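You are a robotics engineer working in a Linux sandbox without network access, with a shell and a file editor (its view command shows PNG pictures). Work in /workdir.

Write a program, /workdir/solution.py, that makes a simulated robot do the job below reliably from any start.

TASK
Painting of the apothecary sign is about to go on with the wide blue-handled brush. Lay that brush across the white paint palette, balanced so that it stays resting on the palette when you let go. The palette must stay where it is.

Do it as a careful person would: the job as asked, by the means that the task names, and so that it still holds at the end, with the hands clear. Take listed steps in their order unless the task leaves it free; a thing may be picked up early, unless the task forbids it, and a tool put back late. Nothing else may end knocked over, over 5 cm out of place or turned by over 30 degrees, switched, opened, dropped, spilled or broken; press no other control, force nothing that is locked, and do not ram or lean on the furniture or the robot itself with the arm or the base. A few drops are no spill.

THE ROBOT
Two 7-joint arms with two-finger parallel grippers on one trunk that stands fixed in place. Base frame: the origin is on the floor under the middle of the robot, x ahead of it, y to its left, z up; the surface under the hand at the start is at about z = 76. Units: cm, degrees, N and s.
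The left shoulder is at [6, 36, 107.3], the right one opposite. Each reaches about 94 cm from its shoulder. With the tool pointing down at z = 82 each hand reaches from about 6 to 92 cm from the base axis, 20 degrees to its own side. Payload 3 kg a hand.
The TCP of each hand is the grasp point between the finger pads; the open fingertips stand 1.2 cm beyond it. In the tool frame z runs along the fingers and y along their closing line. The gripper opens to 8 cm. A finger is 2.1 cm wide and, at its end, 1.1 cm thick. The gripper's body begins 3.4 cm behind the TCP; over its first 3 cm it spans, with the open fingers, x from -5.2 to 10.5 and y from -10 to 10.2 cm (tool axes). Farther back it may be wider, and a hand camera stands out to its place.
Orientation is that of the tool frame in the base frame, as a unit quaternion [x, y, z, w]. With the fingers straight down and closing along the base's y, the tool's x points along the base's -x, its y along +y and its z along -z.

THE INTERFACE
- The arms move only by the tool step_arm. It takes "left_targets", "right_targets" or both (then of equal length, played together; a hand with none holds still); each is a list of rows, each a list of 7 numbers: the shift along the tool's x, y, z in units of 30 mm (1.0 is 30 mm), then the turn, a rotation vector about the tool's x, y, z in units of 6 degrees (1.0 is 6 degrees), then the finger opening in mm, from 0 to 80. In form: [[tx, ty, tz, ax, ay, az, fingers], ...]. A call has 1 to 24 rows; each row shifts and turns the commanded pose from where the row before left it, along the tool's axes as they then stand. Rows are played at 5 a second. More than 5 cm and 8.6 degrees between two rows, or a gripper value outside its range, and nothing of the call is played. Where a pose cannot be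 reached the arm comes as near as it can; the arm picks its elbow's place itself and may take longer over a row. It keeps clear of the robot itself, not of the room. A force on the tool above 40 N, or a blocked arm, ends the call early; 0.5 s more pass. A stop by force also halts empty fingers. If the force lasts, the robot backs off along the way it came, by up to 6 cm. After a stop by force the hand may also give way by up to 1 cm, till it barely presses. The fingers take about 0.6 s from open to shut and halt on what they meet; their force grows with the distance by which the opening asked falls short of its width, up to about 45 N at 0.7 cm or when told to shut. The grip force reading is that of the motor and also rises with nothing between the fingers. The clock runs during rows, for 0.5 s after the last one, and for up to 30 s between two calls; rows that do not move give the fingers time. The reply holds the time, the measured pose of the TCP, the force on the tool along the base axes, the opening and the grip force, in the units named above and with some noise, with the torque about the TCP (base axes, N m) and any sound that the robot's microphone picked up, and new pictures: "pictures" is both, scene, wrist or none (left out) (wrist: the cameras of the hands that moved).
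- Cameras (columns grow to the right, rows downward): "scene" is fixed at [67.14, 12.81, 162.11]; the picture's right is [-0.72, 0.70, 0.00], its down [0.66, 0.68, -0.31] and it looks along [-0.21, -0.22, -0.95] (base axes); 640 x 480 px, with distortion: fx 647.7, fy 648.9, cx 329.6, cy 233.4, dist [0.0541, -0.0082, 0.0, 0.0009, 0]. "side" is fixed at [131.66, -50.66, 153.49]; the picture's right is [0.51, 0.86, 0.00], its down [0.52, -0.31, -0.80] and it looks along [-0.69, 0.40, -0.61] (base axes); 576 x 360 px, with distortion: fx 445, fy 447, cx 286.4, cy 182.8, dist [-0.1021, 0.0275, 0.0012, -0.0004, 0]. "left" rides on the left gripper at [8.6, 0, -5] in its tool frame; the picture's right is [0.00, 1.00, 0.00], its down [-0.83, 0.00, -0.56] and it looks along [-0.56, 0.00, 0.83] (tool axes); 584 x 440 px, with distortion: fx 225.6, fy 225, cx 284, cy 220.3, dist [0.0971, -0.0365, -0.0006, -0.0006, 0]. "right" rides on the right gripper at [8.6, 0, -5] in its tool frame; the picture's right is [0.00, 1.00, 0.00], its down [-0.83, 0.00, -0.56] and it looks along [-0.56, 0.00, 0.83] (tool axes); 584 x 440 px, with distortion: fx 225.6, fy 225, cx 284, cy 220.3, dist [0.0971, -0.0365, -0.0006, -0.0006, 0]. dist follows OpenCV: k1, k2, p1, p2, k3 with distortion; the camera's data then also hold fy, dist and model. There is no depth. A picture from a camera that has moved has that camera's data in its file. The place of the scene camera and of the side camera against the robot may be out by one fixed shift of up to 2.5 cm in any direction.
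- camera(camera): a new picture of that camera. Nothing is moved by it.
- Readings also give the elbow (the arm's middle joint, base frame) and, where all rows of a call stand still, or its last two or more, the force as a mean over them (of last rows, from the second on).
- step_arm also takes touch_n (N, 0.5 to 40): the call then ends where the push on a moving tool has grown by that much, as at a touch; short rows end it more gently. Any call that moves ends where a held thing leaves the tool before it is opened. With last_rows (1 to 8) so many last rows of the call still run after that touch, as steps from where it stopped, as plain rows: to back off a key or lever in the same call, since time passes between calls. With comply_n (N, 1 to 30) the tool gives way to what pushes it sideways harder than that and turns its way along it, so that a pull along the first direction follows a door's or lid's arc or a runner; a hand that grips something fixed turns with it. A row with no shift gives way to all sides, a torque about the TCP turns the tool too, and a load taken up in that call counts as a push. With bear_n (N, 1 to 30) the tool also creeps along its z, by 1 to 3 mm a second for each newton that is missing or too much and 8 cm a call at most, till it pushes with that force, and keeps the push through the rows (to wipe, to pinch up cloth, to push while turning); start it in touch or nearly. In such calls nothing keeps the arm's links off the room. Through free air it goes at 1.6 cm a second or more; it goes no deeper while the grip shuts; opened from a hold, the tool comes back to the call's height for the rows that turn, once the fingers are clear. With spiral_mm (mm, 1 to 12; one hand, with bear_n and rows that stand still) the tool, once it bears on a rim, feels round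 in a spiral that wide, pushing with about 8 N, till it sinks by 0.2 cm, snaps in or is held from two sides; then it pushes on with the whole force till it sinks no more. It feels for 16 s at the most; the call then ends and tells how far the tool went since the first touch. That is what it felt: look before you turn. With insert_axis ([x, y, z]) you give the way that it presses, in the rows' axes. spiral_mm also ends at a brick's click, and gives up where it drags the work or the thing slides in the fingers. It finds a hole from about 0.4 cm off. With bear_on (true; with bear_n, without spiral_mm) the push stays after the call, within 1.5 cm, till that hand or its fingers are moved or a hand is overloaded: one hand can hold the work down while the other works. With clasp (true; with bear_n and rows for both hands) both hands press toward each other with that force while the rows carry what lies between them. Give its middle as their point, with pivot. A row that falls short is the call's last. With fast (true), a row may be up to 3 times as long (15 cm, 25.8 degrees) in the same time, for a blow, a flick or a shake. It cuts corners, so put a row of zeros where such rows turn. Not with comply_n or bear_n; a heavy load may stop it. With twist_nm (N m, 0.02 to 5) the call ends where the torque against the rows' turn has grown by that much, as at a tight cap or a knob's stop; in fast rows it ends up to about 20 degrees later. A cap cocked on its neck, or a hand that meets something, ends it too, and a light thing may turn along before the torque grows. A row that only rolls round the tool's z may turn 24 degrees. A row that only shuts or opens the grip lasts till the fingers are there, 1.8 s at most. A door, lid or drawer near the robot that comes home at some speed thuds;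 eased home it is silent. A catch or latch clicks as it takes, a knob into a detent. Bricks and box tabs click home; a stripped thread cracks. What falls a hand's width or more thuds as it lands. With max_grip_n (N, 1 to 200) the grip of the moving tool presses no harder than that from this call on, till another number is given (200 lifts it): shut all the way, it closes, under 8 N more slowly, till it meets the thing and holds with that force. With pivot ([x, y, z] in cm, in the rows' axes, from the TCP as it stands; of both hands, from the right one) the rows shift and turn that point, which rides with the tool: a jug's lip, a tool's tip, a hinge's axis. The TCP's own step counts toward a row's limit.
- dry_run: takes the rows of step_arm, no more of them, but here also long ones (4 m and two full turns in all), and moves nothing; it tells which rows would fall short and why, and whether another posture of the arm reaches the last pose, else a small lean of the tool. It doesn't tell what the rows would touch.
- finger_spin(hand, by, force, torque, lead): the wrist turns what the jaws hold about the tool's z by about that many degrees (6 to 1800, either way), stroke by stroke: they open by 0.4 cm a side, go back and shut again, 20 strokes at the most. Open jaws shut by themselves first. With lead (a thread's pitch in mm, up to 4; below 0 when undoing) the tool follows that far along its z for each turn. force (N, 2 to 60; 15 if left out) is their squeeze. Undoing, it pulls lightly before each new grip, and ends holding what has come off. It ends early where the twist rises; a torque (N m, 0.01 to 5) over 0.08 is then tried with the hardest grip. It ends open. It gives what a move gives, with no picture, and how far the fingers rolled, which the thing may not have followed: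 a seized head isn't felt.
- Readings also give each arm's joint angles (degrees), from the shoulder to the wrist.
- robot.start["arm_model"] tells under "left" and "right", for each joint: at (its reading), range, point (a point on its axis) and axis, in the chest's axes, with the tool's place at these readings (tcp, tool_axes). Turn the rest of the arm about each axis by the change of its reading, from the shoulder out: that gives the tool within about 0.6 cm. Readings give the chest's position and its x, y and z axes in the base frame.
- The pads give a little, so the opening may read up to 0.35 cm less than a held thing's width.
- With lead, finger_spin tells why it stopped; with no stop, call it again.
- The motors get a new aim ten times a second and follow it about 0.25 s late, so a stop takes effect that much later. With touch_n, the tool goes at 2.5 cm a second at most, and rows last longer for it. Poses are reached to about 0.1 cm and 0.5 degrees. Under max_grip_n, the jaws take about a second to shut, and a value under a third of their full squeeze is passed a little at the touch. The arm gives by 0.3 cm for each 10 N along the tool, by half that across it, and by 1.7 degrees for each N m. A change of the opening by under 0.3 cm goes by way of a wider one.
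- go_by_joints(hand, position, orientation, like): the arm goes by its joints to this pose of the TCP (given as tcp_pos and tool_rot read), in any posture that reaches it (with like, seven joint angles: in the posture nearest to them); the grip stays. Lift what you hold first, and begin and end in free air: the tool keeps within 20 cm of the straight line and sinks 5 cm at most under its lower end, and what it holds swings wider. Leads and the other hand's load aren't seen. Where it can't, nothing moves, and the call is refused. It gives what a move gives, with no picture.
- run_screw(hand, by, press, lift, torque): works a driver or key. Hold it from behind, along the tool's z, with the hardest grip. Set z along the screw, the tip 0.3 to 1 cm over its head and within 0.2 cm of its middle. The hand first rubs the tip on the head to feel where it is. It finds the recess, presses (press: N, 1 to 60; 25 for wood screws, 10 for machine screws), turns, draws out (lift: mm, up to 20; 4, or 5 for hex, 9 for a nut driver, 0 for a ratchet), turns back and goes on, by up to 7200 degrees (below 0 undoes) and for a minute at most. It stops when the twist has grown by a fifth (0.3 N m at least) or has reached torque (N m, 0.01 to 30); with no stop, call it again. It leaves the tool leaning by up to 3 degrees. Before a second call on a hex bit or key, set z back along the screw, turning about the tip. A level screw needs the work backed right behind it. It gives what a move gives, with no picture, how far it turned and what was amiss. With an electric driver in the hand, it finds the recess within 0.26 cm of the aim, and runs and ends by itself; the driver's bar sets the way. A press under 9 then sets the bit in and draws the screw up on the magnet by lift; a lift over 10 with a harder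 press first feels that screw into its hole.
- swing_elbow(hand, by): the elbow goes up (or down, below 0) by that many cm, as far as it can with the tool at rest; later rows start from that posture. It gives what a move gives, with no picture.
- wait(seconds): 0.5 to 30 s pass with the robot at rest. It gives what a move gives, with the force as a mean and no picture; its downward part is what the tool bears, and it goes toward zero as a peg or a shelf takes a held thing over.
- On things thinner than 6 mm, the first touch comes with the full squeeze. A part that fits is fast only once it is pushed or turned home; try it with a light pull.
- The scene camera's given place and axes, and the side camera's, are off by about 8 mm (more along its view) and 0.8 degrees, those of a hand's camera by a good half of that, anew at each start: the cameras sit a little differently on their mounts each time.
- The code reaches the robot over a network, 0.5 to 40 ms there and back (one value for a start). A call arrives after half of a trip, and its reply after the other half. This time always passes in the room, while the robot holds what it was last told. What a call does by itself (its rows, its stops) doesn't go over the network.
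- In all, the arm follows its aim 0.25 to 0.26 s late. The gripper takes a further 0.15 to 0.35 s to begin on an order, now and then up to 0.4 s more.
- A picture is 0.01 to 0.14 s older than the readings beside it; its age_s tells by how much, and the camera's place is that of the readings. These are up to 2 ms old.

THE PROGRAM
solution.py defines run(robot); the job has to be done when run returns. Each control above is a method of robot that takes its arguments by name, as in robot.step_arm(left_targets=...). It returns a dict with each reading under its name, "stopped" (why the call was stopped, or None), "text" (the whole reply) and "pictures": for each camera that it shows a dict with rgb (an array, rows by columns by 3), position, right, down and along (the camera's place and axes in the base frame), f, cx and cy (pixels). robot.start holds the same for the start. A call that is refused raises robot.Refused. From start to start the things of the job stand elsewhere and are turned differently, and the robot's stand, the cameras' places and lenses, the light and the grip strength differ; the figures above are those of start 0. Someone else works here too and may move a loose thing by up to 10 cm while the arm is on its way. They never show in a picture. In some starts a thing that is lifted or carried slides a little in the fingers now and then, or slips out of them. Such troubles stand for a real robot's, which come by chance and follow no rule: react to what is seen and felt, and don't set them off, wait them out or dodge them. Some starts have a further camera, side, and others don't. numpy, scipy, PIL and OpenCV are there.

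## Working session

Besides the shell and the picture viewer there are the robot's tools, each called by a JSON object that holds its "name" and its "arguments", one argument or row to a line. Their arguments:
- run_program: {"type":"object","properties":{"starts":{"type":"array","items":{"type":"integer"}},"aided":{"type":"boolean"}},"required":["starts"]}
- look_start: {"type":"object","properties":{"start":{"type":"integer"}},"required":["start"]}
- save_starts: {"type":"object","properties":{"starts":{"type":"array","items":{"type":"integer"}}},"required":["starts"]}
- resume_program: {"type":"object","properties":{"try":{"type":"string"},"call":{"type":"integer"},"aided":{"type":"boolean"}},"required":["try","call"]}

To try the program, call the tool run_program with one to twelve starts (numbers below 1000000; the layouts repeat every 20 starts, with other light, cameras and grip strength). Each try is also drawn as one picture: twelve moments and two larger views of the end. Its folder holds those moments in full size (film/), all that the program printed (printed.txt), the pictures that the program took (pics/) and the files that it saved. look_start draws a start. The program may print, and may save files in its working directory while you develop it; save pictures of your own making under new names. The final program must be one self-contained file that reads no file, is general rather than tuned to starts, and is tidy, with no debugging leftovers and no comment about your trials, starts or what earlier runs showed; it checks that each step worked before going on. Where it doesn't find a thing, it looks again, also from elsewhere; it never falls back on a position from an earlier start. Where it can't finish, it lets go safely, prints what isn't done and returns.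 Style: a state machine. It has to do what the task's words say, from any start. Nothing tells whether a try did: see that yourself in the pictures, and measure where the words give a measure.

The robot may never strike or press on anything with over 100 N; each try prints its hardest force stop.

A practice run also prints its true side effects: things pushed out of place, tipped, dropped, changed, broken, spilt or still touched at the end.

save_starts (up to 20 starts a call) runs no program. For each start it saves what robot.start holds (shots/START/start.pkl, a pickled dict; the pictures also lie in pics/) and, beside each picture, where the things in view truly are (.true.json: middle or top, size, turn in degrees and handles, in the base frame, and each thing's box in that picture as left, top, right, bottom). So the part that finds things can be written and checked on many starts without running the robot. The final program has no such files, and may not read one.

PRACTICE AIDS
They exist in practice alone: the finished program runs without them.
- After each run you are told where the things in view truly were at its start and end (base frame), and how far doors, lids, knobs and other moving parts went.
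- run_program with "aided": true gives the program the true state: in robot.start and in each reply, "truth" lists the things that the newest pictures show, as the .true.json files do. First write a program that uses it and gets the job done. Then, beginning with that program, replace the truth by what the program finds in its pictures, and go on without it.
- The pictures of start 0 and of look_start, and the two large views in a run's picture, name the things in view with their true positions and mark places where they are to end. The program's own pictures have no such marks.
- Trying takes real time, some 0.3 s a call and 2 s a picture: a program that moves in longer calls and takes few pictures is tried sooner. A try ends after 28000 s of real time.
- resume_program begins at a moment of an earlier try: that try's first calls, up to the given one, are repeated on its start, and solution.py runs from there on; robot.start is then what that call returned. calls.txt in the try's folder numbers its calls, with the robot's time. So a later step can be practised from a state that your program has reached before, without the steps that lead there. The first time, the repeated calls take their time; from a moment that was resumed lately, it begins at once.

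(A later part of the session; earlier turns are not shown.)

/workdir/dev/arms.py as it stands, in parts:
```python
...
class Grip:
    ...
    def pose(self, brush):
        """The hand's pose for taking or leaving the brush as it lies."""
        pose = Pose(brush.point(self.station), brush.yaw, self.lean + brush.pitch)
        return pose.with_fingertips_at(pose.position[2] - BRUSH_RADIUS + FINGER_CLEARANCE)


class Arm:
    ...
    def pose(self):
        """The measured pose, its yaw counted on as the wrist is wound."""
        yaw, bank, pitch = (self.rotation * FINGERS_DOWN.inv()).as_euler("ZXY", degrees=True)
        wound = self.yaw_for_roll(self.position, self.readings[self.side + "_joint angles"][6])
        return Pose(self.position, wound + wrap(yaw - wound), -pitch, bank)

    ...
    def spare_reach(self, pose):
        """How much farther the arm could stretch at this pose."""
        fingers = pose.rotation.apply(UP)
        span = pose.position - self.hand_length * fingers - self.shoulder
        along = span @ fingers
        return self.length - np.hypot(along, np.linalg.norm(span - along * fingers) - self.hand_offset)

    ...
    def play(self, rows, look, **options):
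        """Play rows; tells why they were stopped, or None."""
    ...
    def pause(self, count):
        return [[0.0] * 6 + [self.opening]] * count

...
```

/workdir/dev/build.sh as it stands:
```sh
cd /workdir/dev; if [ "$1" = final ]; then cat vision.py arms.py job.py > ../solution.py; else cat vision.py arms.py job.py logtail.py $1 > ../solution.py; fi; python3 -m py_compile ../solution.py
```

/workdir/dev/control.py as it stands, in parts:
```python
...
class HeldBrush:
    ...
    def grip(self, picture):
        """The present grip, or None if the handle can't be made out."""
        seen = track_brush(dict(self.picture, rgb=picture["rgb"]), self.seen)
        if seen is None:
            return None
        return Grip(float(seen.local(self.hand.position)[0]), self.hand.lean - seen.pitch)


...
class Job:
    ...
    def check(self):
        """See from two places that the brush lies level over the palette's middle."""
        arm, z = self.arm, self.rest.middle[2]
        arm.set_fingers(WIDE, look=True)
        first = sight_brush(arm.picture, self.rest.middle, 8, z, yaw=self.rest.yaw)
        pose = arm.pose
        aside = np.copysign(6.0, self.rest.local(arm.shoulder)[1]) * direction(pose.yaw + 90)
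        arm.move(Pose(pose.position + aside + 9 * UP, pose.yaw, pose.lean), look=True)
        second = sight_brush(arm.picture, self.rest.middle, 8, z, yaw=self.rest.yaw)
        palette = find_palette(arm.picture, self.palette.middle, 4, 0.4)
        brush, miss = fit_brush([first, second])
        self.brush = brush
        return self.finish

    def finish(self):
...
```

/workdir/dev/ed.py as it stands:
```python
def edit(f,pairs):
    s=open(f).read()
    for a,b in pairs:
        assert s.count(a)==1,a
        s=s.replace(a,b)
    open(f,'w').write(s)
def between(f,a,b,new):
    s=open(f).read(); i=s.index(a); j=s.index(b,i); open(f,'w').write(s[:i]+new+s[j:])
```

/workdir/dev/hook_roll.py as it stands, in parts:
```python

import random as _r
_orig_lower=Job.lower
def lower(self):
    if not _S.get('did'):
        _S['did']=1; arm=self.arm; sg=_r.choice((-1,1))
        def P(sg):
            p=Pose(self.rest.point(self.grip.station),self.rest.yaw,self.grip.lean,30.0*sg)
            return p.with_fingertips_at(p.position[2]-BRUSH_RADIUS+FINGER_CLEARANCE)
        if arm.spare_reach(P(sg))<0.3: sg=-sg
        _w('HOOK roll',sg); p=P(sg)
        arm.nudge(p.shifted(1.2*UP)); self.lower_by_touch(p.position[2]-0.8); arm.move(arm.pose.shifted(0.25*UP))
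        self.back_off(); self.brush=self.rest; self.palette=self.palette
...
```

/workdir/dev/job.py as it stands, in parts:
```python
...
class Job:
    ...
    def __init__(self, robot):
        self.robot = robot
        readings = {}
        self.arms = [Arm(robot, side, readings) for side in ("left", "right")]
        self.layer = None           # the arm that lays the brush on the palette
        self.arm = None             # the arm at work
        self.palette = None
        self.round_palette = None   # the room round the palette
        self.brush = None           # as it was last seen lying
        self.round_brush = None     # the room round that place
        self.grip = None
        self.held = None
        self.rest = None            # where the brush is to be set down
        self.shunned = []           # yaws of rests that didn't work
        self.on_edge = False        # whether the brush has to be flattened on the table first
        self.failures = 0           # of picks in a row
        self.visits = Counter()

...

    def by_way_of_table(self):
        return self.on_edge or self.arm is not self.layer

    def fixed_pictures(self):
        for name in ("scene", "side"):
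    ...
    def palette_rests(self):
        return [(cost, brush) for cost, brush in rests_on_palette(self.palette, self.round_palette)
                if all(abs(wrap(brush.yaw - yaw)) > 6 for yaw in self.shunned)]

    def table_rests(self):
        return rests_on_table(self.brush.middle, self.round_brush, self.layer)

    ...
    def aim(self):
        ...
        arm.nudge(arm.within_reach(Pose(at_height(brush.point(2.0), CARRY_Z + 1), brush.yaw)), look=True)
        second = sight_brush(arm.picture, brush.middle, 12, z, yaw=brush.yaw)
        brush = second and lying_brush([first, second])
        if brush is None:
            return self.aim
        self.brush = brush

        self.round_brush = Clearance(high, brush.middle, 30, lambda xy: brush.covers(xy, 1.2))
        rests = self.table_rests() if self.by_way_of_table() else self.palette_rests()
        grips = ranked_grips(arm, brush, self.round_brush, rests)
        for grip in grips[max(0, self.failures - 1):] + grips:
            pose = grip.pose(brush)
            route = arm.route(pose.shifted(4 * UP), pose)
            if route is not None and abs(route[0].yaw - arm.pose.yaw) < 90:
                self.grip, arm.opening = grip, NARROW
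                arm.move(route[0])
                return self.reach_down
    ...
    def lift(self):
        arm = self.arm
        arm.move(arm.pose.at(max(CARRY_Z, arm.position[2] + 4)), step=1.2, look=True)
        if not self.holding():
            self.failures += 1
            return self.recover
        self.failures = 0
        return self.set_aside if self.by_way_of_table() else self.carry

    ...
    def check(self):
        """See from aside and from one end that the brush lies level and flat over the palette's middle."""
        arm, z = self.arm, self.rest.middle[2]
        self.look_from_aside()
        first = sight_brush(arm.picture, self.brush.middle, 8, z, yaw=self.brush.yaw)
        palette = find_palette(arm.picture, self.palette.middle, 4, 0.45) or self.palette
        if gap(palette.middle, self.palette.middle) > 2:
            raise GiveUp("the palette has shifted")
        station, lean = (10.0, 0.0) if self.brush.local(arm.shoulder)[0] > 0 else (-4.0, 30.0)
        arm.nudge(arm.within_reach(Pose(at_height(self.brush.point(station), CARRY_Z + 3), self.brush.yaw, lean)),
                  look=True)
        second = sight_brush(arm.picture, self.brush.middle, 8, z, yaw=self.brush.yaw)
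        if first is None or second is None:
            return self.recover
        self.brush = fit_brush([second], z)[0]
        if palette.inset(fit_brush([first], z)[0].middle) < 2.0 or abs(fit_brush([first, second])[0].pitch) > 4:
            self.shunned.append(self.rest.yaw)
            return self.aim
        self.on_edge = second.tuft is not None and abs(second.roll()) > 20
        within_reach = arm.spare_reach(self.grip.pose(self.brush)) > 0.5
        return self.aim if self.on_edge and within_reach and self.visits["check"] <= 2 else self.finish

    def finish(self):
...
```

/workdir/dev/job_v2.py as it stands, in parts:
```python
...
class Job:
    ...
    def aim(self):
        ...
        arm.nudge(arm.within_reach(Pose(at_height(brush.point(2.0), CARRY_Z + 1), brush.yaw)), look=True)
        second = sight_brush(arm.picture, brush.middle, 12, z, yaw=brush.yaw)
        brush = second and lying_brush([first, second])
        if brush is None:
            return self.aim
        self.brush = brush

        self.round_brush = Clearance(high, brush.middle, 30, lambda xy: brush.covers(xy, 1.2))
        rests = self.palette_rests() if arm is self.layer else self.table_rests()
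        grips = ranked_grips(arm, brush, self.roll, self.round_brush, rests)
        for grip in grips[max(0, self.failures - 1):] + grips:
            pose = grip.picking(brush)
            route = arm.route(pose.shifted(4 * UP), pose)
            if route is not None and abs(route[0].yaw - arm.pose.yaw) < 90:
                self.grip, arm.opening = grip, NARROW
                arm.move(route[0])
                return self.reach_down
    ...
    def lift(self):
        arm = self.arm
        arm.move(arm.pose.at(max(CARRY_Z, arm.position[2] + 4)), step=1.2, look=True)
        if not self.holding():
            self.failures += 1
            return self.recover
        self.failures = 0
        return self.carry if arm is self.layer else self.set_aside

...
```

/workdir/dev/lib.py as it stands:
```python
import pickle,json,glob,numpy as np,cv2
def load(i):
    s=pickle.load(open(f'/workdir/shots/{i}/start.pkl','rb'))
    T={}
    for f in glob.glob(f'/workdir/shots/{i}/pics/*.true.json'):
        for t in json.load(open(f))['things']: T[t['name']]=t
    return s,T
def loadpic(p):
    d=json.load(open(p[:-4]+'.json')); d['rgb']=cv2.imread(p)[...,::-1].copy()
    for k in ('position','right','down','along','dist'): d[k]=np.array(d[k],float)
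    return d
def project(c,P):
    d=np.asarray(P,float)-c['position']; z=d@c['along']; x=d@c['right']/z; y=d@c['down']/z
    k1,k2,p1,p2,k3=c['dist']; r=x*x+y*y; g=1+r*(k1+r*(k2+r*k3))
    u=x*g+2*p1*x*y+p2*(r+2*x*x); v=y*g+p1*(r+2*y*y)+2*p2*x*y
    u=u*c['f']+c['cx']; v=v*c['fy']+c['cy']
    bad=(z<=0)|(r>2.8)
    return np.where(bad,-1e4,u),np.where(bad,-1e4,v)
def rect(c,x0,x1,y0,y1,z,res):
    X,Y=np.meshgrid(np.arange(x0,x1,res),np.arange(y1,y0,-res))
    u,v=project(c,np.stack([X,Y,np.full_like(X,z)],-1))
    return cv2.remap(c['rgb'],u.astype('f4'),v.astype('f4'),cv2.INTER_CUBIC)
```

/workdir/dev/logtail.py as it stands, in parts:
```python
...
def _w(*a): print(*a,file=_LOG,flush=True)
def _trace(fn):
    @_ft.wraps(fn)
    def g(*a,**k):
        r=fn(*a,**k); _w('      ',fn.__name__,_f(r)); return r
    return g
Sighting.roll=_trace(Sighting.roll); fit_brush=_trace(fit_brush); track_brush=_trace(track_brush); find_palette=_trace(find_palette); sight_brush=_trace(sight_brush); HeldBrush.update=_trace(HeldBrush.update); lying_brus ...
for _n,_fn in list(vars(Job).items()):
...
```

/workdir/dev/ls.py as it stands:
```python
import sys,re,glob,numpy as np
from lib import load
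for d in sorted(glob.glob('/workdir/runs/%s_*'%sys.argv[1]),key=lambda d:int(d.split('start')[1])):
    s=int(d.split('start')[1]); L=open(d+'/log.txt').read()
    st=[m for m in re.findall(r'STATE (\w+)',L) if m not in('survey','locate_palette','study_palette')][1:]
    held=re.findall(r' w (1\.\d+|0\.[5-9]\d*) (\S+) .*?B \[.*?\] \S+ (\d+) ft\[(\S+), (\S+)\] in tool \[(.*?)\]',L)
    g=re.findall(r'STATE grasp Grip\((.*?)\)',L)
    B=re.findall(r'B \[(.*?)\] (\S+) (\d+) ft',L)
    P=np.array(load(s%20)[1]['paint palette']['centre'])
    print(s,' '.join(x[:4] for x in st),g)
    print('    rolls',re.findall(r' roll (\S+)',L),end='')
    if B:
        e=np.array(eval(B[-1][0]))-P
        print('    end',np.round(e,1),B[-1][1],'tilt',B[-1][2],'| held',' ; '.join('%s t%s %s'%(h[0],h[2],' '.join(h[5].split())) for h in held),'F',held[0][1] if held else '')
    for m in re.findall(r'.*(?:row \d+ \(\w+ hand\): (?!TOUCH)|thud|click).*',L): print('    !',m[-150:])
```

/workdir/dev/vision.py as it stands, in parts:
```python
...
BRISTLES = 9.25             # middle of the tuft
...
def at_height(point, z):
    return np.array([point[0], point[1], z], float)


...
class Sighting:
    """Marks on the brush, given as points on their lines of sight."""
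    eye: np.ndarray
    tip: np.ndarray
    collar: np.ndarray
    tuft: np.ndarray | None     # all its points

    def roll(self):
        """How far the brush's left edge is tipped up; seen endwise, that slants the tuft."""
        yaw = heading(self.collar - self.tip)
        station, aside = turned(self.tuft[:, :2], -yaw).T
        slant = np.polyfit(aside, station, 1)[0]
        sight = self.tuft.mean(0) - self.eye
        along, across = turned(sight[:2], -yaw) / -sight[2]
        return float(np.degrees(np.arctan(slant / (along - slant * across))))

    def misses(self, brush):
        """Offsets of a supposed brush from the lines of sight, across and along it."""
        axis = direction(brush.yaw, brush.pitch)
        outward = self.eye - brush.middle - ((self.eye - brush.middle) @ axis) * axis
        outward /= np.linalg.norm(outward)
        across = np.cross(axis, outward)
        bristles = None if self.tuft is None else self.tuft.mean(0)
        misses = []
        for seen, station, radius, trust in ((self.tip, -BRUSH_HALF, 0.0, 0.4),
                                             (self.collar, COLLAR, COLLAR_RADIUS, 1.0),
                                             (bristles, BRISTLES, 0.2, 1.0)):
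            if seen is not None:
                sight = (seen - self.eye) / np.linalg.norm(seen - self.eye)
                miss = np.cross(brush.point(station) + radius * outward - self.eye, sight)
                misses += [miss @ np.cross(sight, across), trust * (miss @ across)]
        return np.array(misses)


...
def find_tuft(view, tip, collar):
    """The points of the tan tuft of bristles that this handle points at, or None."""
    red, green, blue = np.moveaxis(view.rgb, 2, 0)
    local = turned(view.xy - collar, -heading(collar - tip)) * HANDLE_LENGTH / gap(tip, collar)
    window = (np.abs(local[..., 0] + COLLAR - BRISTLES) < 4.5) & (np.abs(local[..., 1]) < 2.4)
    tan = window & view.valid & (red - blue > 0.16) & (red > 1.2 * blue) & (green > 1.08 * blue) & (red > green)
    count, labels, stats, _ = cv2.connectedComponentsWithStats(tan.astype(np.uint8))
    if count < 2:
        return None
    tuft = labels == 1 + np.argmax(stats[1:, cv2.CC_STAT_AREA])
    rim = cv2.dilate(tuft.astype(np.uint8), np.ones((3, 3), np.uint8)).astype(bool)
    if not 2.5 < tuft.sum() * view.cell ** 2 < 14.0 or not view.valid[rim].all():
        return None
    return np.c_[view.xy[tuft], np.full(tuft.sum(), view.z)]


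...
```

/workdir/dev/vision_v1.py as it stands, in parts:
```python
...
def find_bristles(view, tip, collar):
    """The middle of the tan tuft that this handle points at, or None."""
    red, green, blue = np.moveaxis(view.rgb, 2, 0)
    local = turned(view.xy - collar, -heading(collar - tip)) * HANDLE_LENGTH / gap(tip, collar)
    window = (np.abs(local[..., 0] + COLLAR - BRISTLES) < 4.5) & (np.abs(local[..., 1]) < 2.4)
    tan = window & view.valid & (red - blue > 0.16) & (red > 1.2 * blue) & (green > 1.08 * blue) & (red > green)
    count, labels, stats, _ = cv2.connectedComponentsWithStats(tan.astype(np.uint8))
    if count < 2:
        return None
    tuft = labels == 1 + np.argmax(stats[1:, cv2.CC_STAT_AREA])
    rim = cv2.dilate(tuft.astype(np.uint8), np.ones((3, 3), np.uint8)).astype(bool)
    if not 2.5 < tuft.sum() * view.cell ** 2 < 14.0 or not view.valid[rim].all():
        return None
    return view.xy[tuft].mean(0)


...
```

```bash
cd /workdir; python3 dev/ls.py 013; for s in 55 58 59; do echo == $s; grep -E "STATE|B \[" runs/013_start$s/log.txt | sed -E 's/q7.*\| B/B/' | cut -c1-150 | sed -n '22,200p' | grep -E "STATE (set_a|recov|check|lift|retry|change)|in tool" | cut -c1-130; done
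```

```text
55 aim reac gras lift carr line chec aim reac gras lift set_ put_ reco aim reac gras lift carr line lowe chec aim reac gras lift set_ put_ reco aim reac gras lift carr line lowe chec fini ['-2.00 l0', '-3.00 l0', '-3.00 l0', '-2.00 l0', '-2.00 l0']
    rolls ['1', '35.46', '35.82', '35.03']    end [-0.2 -0.2  1.3] -40.0 tilt 36 | held 1.29 t1 1.9 0. 0.8 ; 1.29 t1 1.9 -0. 0.8 ; 1.29 t1 1.9 0.1 0.8 ; 1.29 t1 1.9 0.1 0.8 ; 1.31 t36 2.7 0. 0.7 ; 1.31 t36 2.6 0. 0.7 ; 1.31 t36 2.7 -0.1 0.7 ; 1.26 t36 3. -0. 0.7 ; 1.26 t36 3. 0. 0.7 ; 1.26 t36 2.9 -0. 0.7 ; 1.26 t36 3. 0. 0.7 ; 1.26 t37 2. 0. 0.8 ; 1.26 t37 2. 0. 0.8 ; 1.26 t37 2. -0. 0.8 ; 1.32 t34 1.8 0.1 0.7 ; 1.32 t34 1.8 -0.1 0.7 ; 1.32 t34 1.8 0. 0.7 ; 1.32 t34 1.8 -0. 0.7 F 21.9
56 aim reac gras lift carr line chec fini ['-2.00 l0']
    rolls ['1', '1.00']    end [0.2 0.1 1.3] -41.0 tilt 0 | held 1.22 t0 2.6 0. 0.7 ; 1.22 t0 2.5 0. 0.6 ; 1.22 t0 2.5 -0. 0.7 ; 1.22 t0 2.5 -0. 0.6 F 41.4
58 aim reac gras lift carr line chec aim reac gras lift set_ put_ reco aim reac gras lift carr line lowe chec aim reac gras lift set_ put_ reco aim reac gras lift carr line lowe chec fini ['-1.00 l0', '-2.00 l0', '-2.00 l0', '-2.00 l0', '-2.00 l0']
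    rolls ['1', '34.85', '35.30', '33.86']    end [-0.2 -0.2  1.3] -40.0 tilt 36 | held 1.29 t1 1.3 -0. 0.7 ; 1.29 t1 1.2 -0. 0.7 ; 1.29 t1 1.3 0. 0.6 ; 1.29 t1 1.2 -0. 0.7 ; 1.24 t37 2.3 0.1 0.7 ; 1.24 t37 2.3 0. 0.7 ; 1.24 t37 2.3 0. 0.7 ; 1.2 t35 2.5 0. 0.7 ; 1.2 t35 2.4 0. 0.7 ; 1.2 t36 2.4 0. 0.7 ; 1.2 t35 2.4 0.1 0.7 ; 1.23 t36 2.3 0. 0.6 ; 1.23 t36 2.4 0. 0.6 ; 1.23 t36 2.4 0. 0.6 ; 1.23 t37 2.4 0. 0.7 ; 1.23 t37 2.4 -0. 0.7 ; 1.23 t36 2.4 -0. 0.6 ; 1.23 t37 2.4 -0.1 0.7 F 41.0
59 aim reac retr aim aim reac gras lift carr line chec aim reac gras lift set_ put_ reco aim aim reac gras lift carr line lowe chec aim reac gras lift set_ put_ reco aim aim reac gras lift carr line lowe chec fini ['-2.00 l0', '-2.00 l0', '-2.00 l0', '-2.00 l0', '-2.00 l0']
    rolls ['1', '35.64', '34.23', '34.28']    end [-0.3 -0.1  1.3] -40.0 tilt 36 | held 1.29 t0 1.8 -0. 0.7 ; 1.29 t0 1.7 0. 0.8 ; 1.29 t0 1.8 -0.1 0.8 ; 1.29 t0 1.8 -0. 0.7 ; 1.27 t35 1.9 0.1 0.7 ; 1.27 t35 2. 0. 0.8 ; 1.26 t35 2. 0. 0.8 ; 1.29 t34 1.7 -0. 0.7 ; 1.29 t34 1.7 0. 0.6 ; 1.29 t34 1.6 0. 0.6 ; 1.29 t33 1.6 0. 0.7 ; 1.27 t37 1.9 0. 0.7 ; 1.27 t37 1.8 -0. 0.6 ; 1.27 t37 1.8 -0. 0.6 ; 1.32 t35 1.9 0. 0.8 ; 1.32 t35 1.9 0. 0.8 ; 1.31 t35 1.9 0. 0.8 ; 1.31 t35 1.9 0. 0.8 F 24.5
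== 55
  #29 50.3 r [77.13, -13.58, 96.05] B [79.4, -3.7, 77.9] -36.0 36 ft[76.5, 79.3] in tool [-3.9 -9.4 18.1]  
  #30 52.9 r [76.1, -1.74, 87.53] B [79.4, -3.7, 77.9] -36.0 36 ft[76.5, 79.3] in tool [-1.5 -0.3 10.3]  
  #33 56.6 r [77.14, -13.24, 96.06] B [79.4, -3.7, 77.9] -36.0 36 ft[76.5, 79.3] in tool [-3.8 -8.9 18.2]  
  #34 58.5 r [78.95, -5.27, 85.19] B [79.4, -3.7, 77.9] -36.0 36 ft[76.5, 79.3] in tool [-0.6 -1.6  7.3]  
  #40 68.1 r [77.34, -2.04, 78.59] B [79.5, -3.7, 77.9] -37.0 36 ft[76.5, 79.3] in tool [2.7 0.  0.7]  
STATE lift Grip(-3.00 l0) Brush(79.5 -4.1 77.9 y-36 p0.0)
  #41 70.1 r [77.19, -2.01, 84.52] B [79.3, -3.6, 83.8] -37.0 36 ft[82.4, 85.2] in tool [2.6 0.  0.7]  
STATE set_aside Grip(-3.00 l0) Brush(79.5 -4.1 77.9 y-36 p0.0)
  #42 71.2 r [77.2, -2.02, 84.53] B [79.4, -3.6, 83.8] -37.0 36 ft[82.4, 85.2] in tool [ 2.7 -0.1  0.7]  
STATE recover Grip(-2.98 l0) Brush(61.6 5.1 76.7 y-150 p0.0)
  #51 92.3 r [64.14, 6.61, 96.03] B [62.0, 5.3, 76.7] -150.0 35 ft[75.3, 78.1] in tool [ 2.5  0.  19.3]  
  #53 94.5 r [63.64, -4.41, 95.84] B [62.0, 5.3, 76.7] -150.0 35 ft[75.3, 78.1] in tool [-3.4  9.3 19.1]  
  #54 96.4 r [60.28, 3.99, 85.65] B [62.0, 5.3, 76.7] -150.0 35 ft[75.3, 78.1] in tool [-2.1  0.3  9. ]  
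  #60 105.4 r [64.64, 6.72, 77.4] B [62.0, 5.2, 76.7] -151.0 36 ft[75.3, 78.1] in tool [ 3.  -0.   0.7]  
STATE lift Grip(-3.00 l0) Brush(61.6 5.1 76.7 y-150 p0.0)
  #61 107.5 r [64.76, 6.65, 84.59] B [62.1, 5.2, 83.9] -151.0 36 ft[82.5, 85.3] in tool [3.  0.  0.7]  
  #63 111.4 r [72.73, -7.02, 84.46] B [75.0, -8.9, 83.8] -40.0 36 ft[82.3, 85.2] in tool [ 2.9 -0.   0.7]  
  #65 117.1 r [76.69, -2.29, 79.76] B [79.0, -4.2, 79.1] -39.0 36 ft[77.6, 80.5] in tool [3.  0.  0.7]  
STATE check Grip(-3.21 l0) Brush(79.3 -4.2 77.9 y-39 p0.0)
  #71 128.4 r [76.35, -13.12, 96.11] B [79.0, -4.2, 77.9] -39.0 36 ft[76.5, 79.3] in tool [-3.6 -8.6 18.2]  
  #72 131.0 r [76.29, -1.69, 87.54] B [79.0, -4.2, 77.9] -39.0 36 ft[76.5, 79.3] in tool [-1.6  0.2 10.2]  
  #75 134.6 r [76.3, -13.43, 95.98] B [79.0, -4.2, 77.9] -39.0 36 ft[76.5, 79.3] in tool [-3.7 -8.8 18.1]  
  #76 136.4 r [79.26, -5.65, 85.32] B [79.0, -4.2, 77.9] -39.0 36 ft[76.5, 79.3] in tool [-1.1 -1.   7.4]  
  #82 146.1 r [77.48, -2.83, 78.65] B [79.0, -4.1, 77.9] -40.0 37 ft[76.5, 79.3] in tool [2.  0.  0.8]  
STATE lift Grip(-2.00 l0) Brush(79.3 -4.2 77.9 y-39 p0.0)
  #83 148.0 r [77.5, -2.85, 84.47] B [79.0, -4.1, 83.7] -40.0 37 ft[82.3, 85.1] in tool [2.  0.  0.8]  
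STATE set_aside Grip(-2.00 l0) Brush(79.3 -4.2 77.9 y-39 p0.0)
  #84 149.1 r [77.48, -2.85, 84.58] B [79.0, -4.1, 83.8] -40.0 37 ft[82.4, 85.2] in tool [ 2.  -0.   0.8]  
STATE recover Grip(-2.34 l0) Brush(61.2 7.8 76.7 y0 p0.0)
  #93 168.4 r [59.0, 7.75, 95.92] B [60.9, 7.9, 76.7] 0.0 35 ft[75.3, 78.1] in tool [ 1.9 -0.1 19.2]  
  #95 170.3 r [64.33, -1.16, 96.04] B [60.9, 7.9, 76.7] 0.0 35 ft[75.3, 78.1] in tool [-3.6 -9.  19.3]  
  #96 172.1 r [63.02, 7.95, 85.49] B [60.9, 7.9, 76.7] 0.0 35 ft[75.3, 78.1] in tool [-2.1  0.1  8.8]  
  #102 181.3 r [59.13, 8.07, 77.37] B [60.9, 8.0, 76.7] -1.0 34 ft[75.3, 78.1] in tool [1.8 0.1 0.7]  
STATE lift Grip(-2.00 l0) Brush(61.2 7.8 76.7 y0 p0.0)
  #103 183.4 r [59.15, 7.96, 84.57] B [60.9, 8.0, 83.9] -1.0 34 ft[82.5, 85.3] in tool [ 1.8 -0.1  0.7]  
  #105 186.3 r [73.5, -7.74, 84.68] B [74.9, -8.9, 84.0] -39.0 34 ft[82.6, 85.4] in tool [1.8 0.  0.7]  
  #107 191.6 r [77.8, -2.86, 79.77] B [79.2, -4.0, 79.1] -40.0 34 ft[77.7, 80.5] in tool [ 1.8 -0.   0.7]  
STATE check Grip(-2.13 l0) Brush(79.3 -4.2 77.9 y-40 p0.0)
  #113 202.8 r [76.05, -13.26, 95.96] B [79.1, -4.0, 77.9] -40.0 36 ft[76.5, 79.3] in tool [-3.5 -9.1 18.1]  
  #114 205.3 r [76.24, -1.8, 87.49] B [79.1, -4.0, 77.9] -40.0 36 ft[76.5, 79.3] in tool [-1.7 -0.1 10.1]  
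== 58
  #29 50.5 r [71.17, -18.05, 96.05] B [74.2, -8.6, 77.9] -40.0 36 ft[76.5, 79.3] in tool [-3.5 -9.2 18.2]  
  #30 53.2 r [70.98, -6.51, 87.49] B [74.2, -8.6, 77.9] -40.0 36 ft[76.5, 79.3] in tool [-1.5 -0.4 10.2]  
  #33 56.9 r [70.78, -17.44, 96.06] B [74.2, -8.6, 77.9] -40.0 36 ft[76.5, 79.3] in tool [-3.1 -8.9 18.2]  
  #34 59.0 r [75.42, -9.14, 85.34] B [74.2, -8.6, 77.9] -40.0 36 ft[76.5, 79.3] in tool [-1.3  0.3  7.4]  
  #40 68.7 r [72.52, -7.1, 78.56] B [74.2, -8.6, 77.9] -40.0 37 ft[76.5, 79.3] in tool [2.3 0.1 0.7]  
STATE lift Grip(-2.00 l0) Brush(74.0 -9.0 77.9 y-39 p0.0)
  #41 70.6 r [72.51, -7.11, 84.5] B [74.2, -8.6, 83.8] -40.0 37 ft[82.4, 85.3] in tool [2.3 0.  0.7]  
STATE set_aside Grip(-2.00 l0) Brush(74.0 -9.0 77.9 y-39 p0.0)
  #42 71.8 r [72.51, -7.11, 84.49] B [74.2, -8.6, 83.8] -40.0 37 ft[82.4, 85.3] in tool [2.3 0.  0.7]  
STATE recover Grip(-2.17 l0) Brush(56.0 6.7 76.7 y-30 p0.0)
  #51 91.9 r [54.16, 7.84, 96.03] B [56.1, 6.7, 76.7] -30.0 35 ft[75.3, 78.1] in tool [ 2.2  0.1 19.3]  
  #53 93.8 r [54.21, -2.57, 95.9] B [56.1, 6.7, 76.7] -30.0 35 ft[75.3, 78.1] in tool [-3.  -8.9 19.2]  
  #54 95.7 r [57.48, 5.86, 85.53] B [56.1, 6.7, 76.7] -30.0 35 ft[75.3, 78.1] in tool [-1.6 -0.1  8.8]  
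  #61 106.1 r [54.07, 7.91, 77.41] B [56.2, 6.7, 76.7] -30.0 35 ft[75.3, 78.1] in tool [2.5 0.  0.7]  
STATE lift Grip(-2.00 l0) Brush(56.0 6.7 76.7 y-30 p0.0)
  #62 108.3 r [54.12, 8.01, 84.49] B [56.2, 6.8, 83.8] -30.0 35 ft[82.4, 85.2] in tool [2.4 0.  0.7]  
  #64 111.4 r [68.2, -12.65, 84.61] B [70.1, -14.2, 83.9] -39.0 36 ft[82.4, 85.5] in tool [2.4 0.  0.7]  
  #66 117.0 r [72.25, -7.51, 79.89] B [74.1, -9.1, 79.2] -39.0 35 ft[77.8, 80.6] in tool [2.4 0.1 0.7]  
STATE check Grip(-2.25 l0) Brush(74.0 -8.9 77.9 y-39 p0.0)
  #72 128.4 r [70.92, -17.99, 95.93] B [74.1, -9.0, 77.9] -39.0 36 ft[76.5, 79.3] in tool [-3.2 -9.  18. ]  
  #73 131.0 r [70.93, -6.42, 87.64] B [74.1, -9.0, 77.9] -39.0 36 ft[76.5, 79.3] in tool [-1.3 -0.  10.5]  
  #76 134.7 r [70.8, -17.94, 96.13] B [74.1, -9.0, 77.9] -39.0 36 ft[76.5, 79.3] in tool [-3.1 -9.  18.2]  
  #77 136.7 r [75.42, -9.55, 85.39] B [74.1, -9.0, 77.9] -39.0 36 ft[76.5, 79.3] in tool [-1.4  0.4  7.5]  
  #83 146.0 r [72.31, -7.53, 78.56] B [74.1, -9.0, 77.9] -39.0 36 ft[76.5, 79.3] in tool [2.3 0.  0.6]  
STATE lift Grip(-2.00 l0) Brush(74.0 -8.9 77.9 y-39 p0.0)
  #84 148.0 r [72.27, -7.48, 84.46] B [74.1, -9.0, 83.8] -39.0 36 ft[82.4, 85.2] in tool [2.4 0.  0.6]  
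STATE set_aside Grip(-2.00 l0) Brush(74.0 -8.9 77.9 y-39 p0.0)
  #85 149.1 r [72.27, -7.46, 84.54] B [74.1, -9.0, 83.9] -39.0 36 ft[82.5, 85.3] in tool [2.4 0.  0.6]  
STATE recover Grip(-2.22 l0) Brush(55.9 6.2 76.7 y-30 p0.0)
  #94 169.2 r [54.04, 7.3, 95.89] B [56.0, 6.0, 76.7] -30.0 35 ft[75.3, 78.1] in tool [ 2.3  0.1 19.2]  
  #96 171.4 r [54.15, -3.23, 96.07] B [56.0, 6.0, 76.7] -30.0 35 ft[75.3, 78.1] in tool [-3.  -8.9 19.4]  
  #97 173.3 r [57.37, 5.09, 85.45] B [56.0, 6.0, 76.7] -30.0 35 ft[75.3, 78.1] in tool [-1.6 -0.1  8.7]  
  #103 182.8 r [54.03, 7.28, 77.36] B [56.1, 6.1, 76.7] -30.0 37 ft[75.3, 78.1] in tool [2.4 0.  0.7]  
STATE lift Grip(-2.00 l0) Brush(55.9 6.2 76.7 y-30 p0.0)
  #104 184.9 r [54.04, 7.25, 84.48] B [56.1, 6.1, 83.8] -30.0 37 ft[82.4, 85.2] in tool [ 2.4 -0.   0.7]  
  #106 188.0 r [68.06, -12.63, 84.4] B [69.9, -14.1, 83.8] -39.0 36 ft[82.3, 85.2] in tool [ 2.4 -0.   0.6]  
  #108 193.4 r [72.33, -7.52, 79.76] B [74.2, -9.0, 79.1] -40.0 37 ft[77.6, 80.6] in tool [ 2.4 -0.1  0.7]  
STATE check Grip(-2.22 l0) Brush(74.0 -8.9 77.9 y-39 p0.0)
  #114 204.6 r [70.91, -18.0, 95.94] B [74.1, -9.0, 77.9] -40.0 36 ft[76.5, 79.3] in tool [-3.2 -9.1 18. ]  
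  #115 207.2 r [70.85, -6.27, 87.47] B [74.1, -9.0, 77.9] -40.0 36 ft[76.5, 79.3] in tool [-1.1  0.1 10.4]  
== 59
  #30 46.9 r [59.97, 5.96, 77.44] B [61.6, 6.6, 76.7] 20.0 0 ft[75.9, 77.5] in tool [ 1.8 -0.   0.7]  
STATE lift Grip(-2.00 l0) None
  #31 49.0 r [60.06, 5.94, 84.47] B [61.7, 6.5, 83.7] 20.0 0 ft[83.0, 84.5] in tool [1.7 0.  0.8]  
  #33 52.2 r [73.17, -12.72, 84.37] B [74.6, -13.8, 83.6] -39.0 0 ft[82.9, 84.4] in tool [ 1.8 -0.1  0.8]  
  #35 57.6 r [77.81, -7.83, 79.72] B [79.2, -8.9, 79.0] -39.0 0 ft[78.3, 79.7] in tool [ 1.8 -0.   0.7]  
STATE check Grip(-2.24 l0) Brush(79.5 -9.2 77.9 y-39 p0.0)
  #43 71.7 r [76.27, -18.36, 96.04] B [79.3, -8.7, 77.9] -39.0 36 ft[76.5, 79.3] in tool [-3.8 -9.4 18.1]  
  #44 74.4 r [76.51, -6.5, 87.38] B [79.3, -8.7, 77.9] -39.0 36 ft[76.5, 79.3] in tool [-1.6 -0.  10. ]  
  #47 78.1 r [76.47, -17.87, 96.11] B [79.3, -8.7, 77.9] -39.0 36 ft[76.5, 79.3] in tool [-3.7 -8.9 18.2]  
  #48 80.1 r [80.66, -9.56, 85.44] B [79.3, -8.7, 77.9] -39.0 36 ft[76.5, 79.3] in tool [-1.6  0.2  7.5]  
  #54 89.4 r [77.88, -7.47, 78.64] B [79.3, -8.7, 77.9] -40.0 35 ft[76.5, 79.3] in tool [1.9 0.1 0.7]  
STATE lift Grip(-2.00 l0) Brush(79.5 -9.2 77.9 y-39 p0.0)
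  #55 91.4 r [77.8, -7.56, 84.47] B [79.3, -8.8, 83.7] -39.0 35 ft[82.3, 85.1] in tool [2.  0.  0.8]  
STATE set_aside Grip(-2.00 l0) Brush(79.5 -9.2 77.9 y-39 p0.0)
  #56 92.5 r [77.8, -7.56, 84.47] B [79.3, -8.8, 83.7] -39.0 35 ft[82.3, 85.1] in tool [2.  0.  0.8]  
STATE recover Grip(-2.34 l0) Brush(61.5 3.2 76.7 y150 p0.0)
  #66 116.2 r [63.59, 2.13, 96.01] B [61.9, 3.0, 76.7] 150.0 35 ft[75.3, 78.1] in tool [ 2.  -0.1 19.3]  
  #69 122.6 r [69.63, -11.13, 95.98] B [61.9, 3.0, 76.7] 150.0 35 ft[75.3, 78.1] in tool [-13.3  -9.1  19.3]  
  #72 129.0 r [54.75, -3.38, 96.0] B [61.9, 3.0, 76.7] 150.0 35 ft[75.3, 78.1] in tool [-3.   9.1 19.3]  
  #73 130.8 r [59.96, 3.86, 85.36] B [61.9, 3.0, 76.7] 150.0 35 ft[75.3, 78.1] in tool [-2.1  0.2  8.7]  
  #79 140.7 r [63.36, 2.19, 77.39] B [61.9, 3.0, 76.7] 150.0 34 ft[75.3, 78.1] in tool [ 1.7 -0.   0.7]  
STATE lift Grip(-2.00 l0) Brush(61.5 3.2 76.7 y150 p0.0)
  #80 142.8 r [63.35, 2.23, 84.52] B [61.9, 3.1, 83.9] 150.0 34 ft[82.5, 85.2] in tool [1.7 0.  0.6]  
  #82 148.3 r [73.85, -12.95, 84.43] B [75.1, -14.0, 83.8] -39.0 34 ft[82.4, 85.1] in tool [1.6 0.  0.6]  
  #84 153.7 r [78.07, -7.87, 79.8] B [79.3, -8.9, 79.1] -39.0 33 ft[77.8, 80.5] in tool [1.6 0.  0.7]  
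STATE check Grip(-2.04 l0) Brush(79.5 -9.2 77.9 y-39 p0.0)
  #90 164.5 r [76.43, -18.47, 96.01] B [79.2, -8.9, 77.9] -39.0 36 ft[76.5, 79.3] in tool [-3.9 -9.2 18.1]  
  #91 167.0 r [76.3, -6.59, 87.5] B [79.2, -8.9, 77.9] -39.0 36 ft[76.5, 79.3] in tool [-1.6  0.  10.2]  
  #94 170.7 r [76.41, -18.13, 96.05] B [79.2, -8.9, 77.9] -39.0 36 ft[76.5, 79.3] in tool [-3.7 -9.  18.1]  
  #95 172.7 r [80.69, -9.65, 85.68] B [79.2, -8.9, 77.9] -39.0 36 ft[76.5, 79.3] in tool [-1.6  0.4  7.8]  
  #101 181.9 r [77.86, -7.62, 78.57] B [79.3, -8.8, 77.9] -39.0 37 ft[76.5, 79.3] in tool [1.9 0.  0.7]  
STATE lift Grip(-2.00 l0) Brush(79.5 -9.2 77.9 y-39 p0.0)
  #102 183.9 r [77.85, -7.68, 84.54] B [79.3, -8.8, 83.9] -39.0 37 ft[82.4, 85.3] in tool [ 1.8 -0.   0.6]  
STATE set_aside Grip(-2.00 l0) Brush(79.5 -9.2 77.9 y-39 p0.0)
  #103 185.0 r [77.86, -7.68, 84.54] B [79.3, -8.8, 83.9] -39.0 37 ft[82.4, 85.3] in tool [ 1.8 -0.   0.6]  
STATE recover Grip(-2.27 l0) Brush(61.4 3.1 76.7 y150 p0.0)
  #113 208.5 r [63.59, 1.94, 95.99] B [61.8, 2.9, 76.7] 150.0 35 ft[75.3, 78.1] in tool [ 2.1 -0.1 19.3]  
  #116 214.9 r [69.52, -11.26, 95.96] B [61.8, 2.9, 76.7] 150.0 35 ft[75.3, 78.1] in tool [-13.2  -9.2  19.3]  
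  #119 221.3 r [54.54, -3.43, 95.98] B [61.8, 2.9, 76.7] 150.0 35 ft[75.3, 78.1] in tool [-3.1  9.1 19.3]  
  #120 223.2 r [59.83, 3.87, 85.33] B [61.8, 2.9, 76.7] 150.0 35 ft[75.3, 78.1] in tool [-2.2  0.1  8.6]  
  #126 232.9 r [63.4, 1.96, 77.46] B [61.8, 2.9, 76.7] 150.0 35 ft[75.3, 78.1] in tool [1.9 0.  0.8]  
STATE lift Grip(-2.00 l0) Brush(61.4 3.1 76.7 y150 p0.0)
  #127 235.0 r [63.45, 2.02, 84.35] B [61.8, 3.0, 83.6] 150.0 35 ft[82.2, 85.0] in tool [1.9 0.  0.8]  
  #129 240.6 r [73.56, -12.91, 84.61] B [75.0, -14.1, 83.8] -39.0 35 ft[82.4, 85.3] in tool [1.9 0.  0.8]  
  #131 245.9 r [77.57, -7.66, 79.81] B [79.0, -8.9, 79.0] -40.0 35 ft[77.6, 80.5] in tool [1.9 0.  0.8]  
STATE check Grip(-2.30 l0) Brush(79.4 -9.2 77.9 y-40 p0.0)
  #137 256.6 r [76.27, -18.7, 95.82] B [79.0, -8.9, 77.9] -40.0 36 ft[76.5, 79.3] in tool [-4.3 -9.2 17.9]  
  #138 259.2 r [76.09, -6.38, 87.5] B [79.0, -8.9, 77.9] -40.0 36 ft[76.5, 79.3] in tool [-1.5  0.1 10.2]  
```

```bash
cd /workdir/dev; python3 - <<'E'
from ed import *
edit('job.py',[
('''        self.on_edge = False        # whether the brush has to be flattened on the table first
''',''),
('rests = self.table_rests() if self.by_way_of_table() else self.palette_rests()','rests = self.palette_rests() if arm is self.layer else self.table_rests()'),
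('return self.set_aside if self.by_way_of_table() else self.carry','return self.carry if arm is self.layer else self.set_aside'),
('''        self.on_edge = False
''',''),
('''        self.on_edge = second.tuft is not None and abs(second.roll()) > 20
        within_reach = arm.spare_reach(self.grip.pose(self.brush)) > 0.5
        return self.aim if self.on_edge and within_reach and self.visits["check"] <= 2 else self.finish
''','''        return self.finish
'''),
('''    def by_way_of_table(self):
        return self.on_edge or self.arm is not self.layer

''',''),
('lies level and flat over','lies level over'),
])
between('vision.py','    def roll(self):','    def misses(','')
edit('vision.py',[
('    tuft: np.ndarray | None     # all its points\n','    tuft: np.ndarray | None\n'),
('''        bristles = None if self.tuft is None else self.tuft.mean(0)
''',''),
('(bristles, BRISTLES, 0.2, 1.0)','(self.tuft, BRISTLES, 0.2, 1.0)'),
('"""The points of the tan tuft','"""The middle of the tan tuft'),
('return np.c_[view.xy[tuft], np.full(tuft.sum(), view.z)]','return at_height(view.xy[tuft].mean(0), view.z)'),
])
edit('logtail.py',[('Sighting.roll=_trace(Sighting.roll); ','')])
open('hook_drop.py','w').write('''
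import random as _r
_orig_move=Arm.move
def _move(self,*poses,**k):
    if k.get('step')==2.5 and not _S.get('did'):
        _S['did']=1; f=_r.uniform(0.35,1.0); rows=self.rows(poses,2.5,8.0); n=max(1,int(f*len(rows))); _w('HOOK drop',round(f,2))
        rows=rows[:n]+[[0.]*6+[30]]*5+[[0.]*6+[0]]*3+rows[n:]+self.pause(2)
        return self.play(rows,True)
    return _orig_move(self,*poses,**k)
Arm.move=_move
''')
E
sh build.sh hook_drop.py
```

```text
(no output)
```

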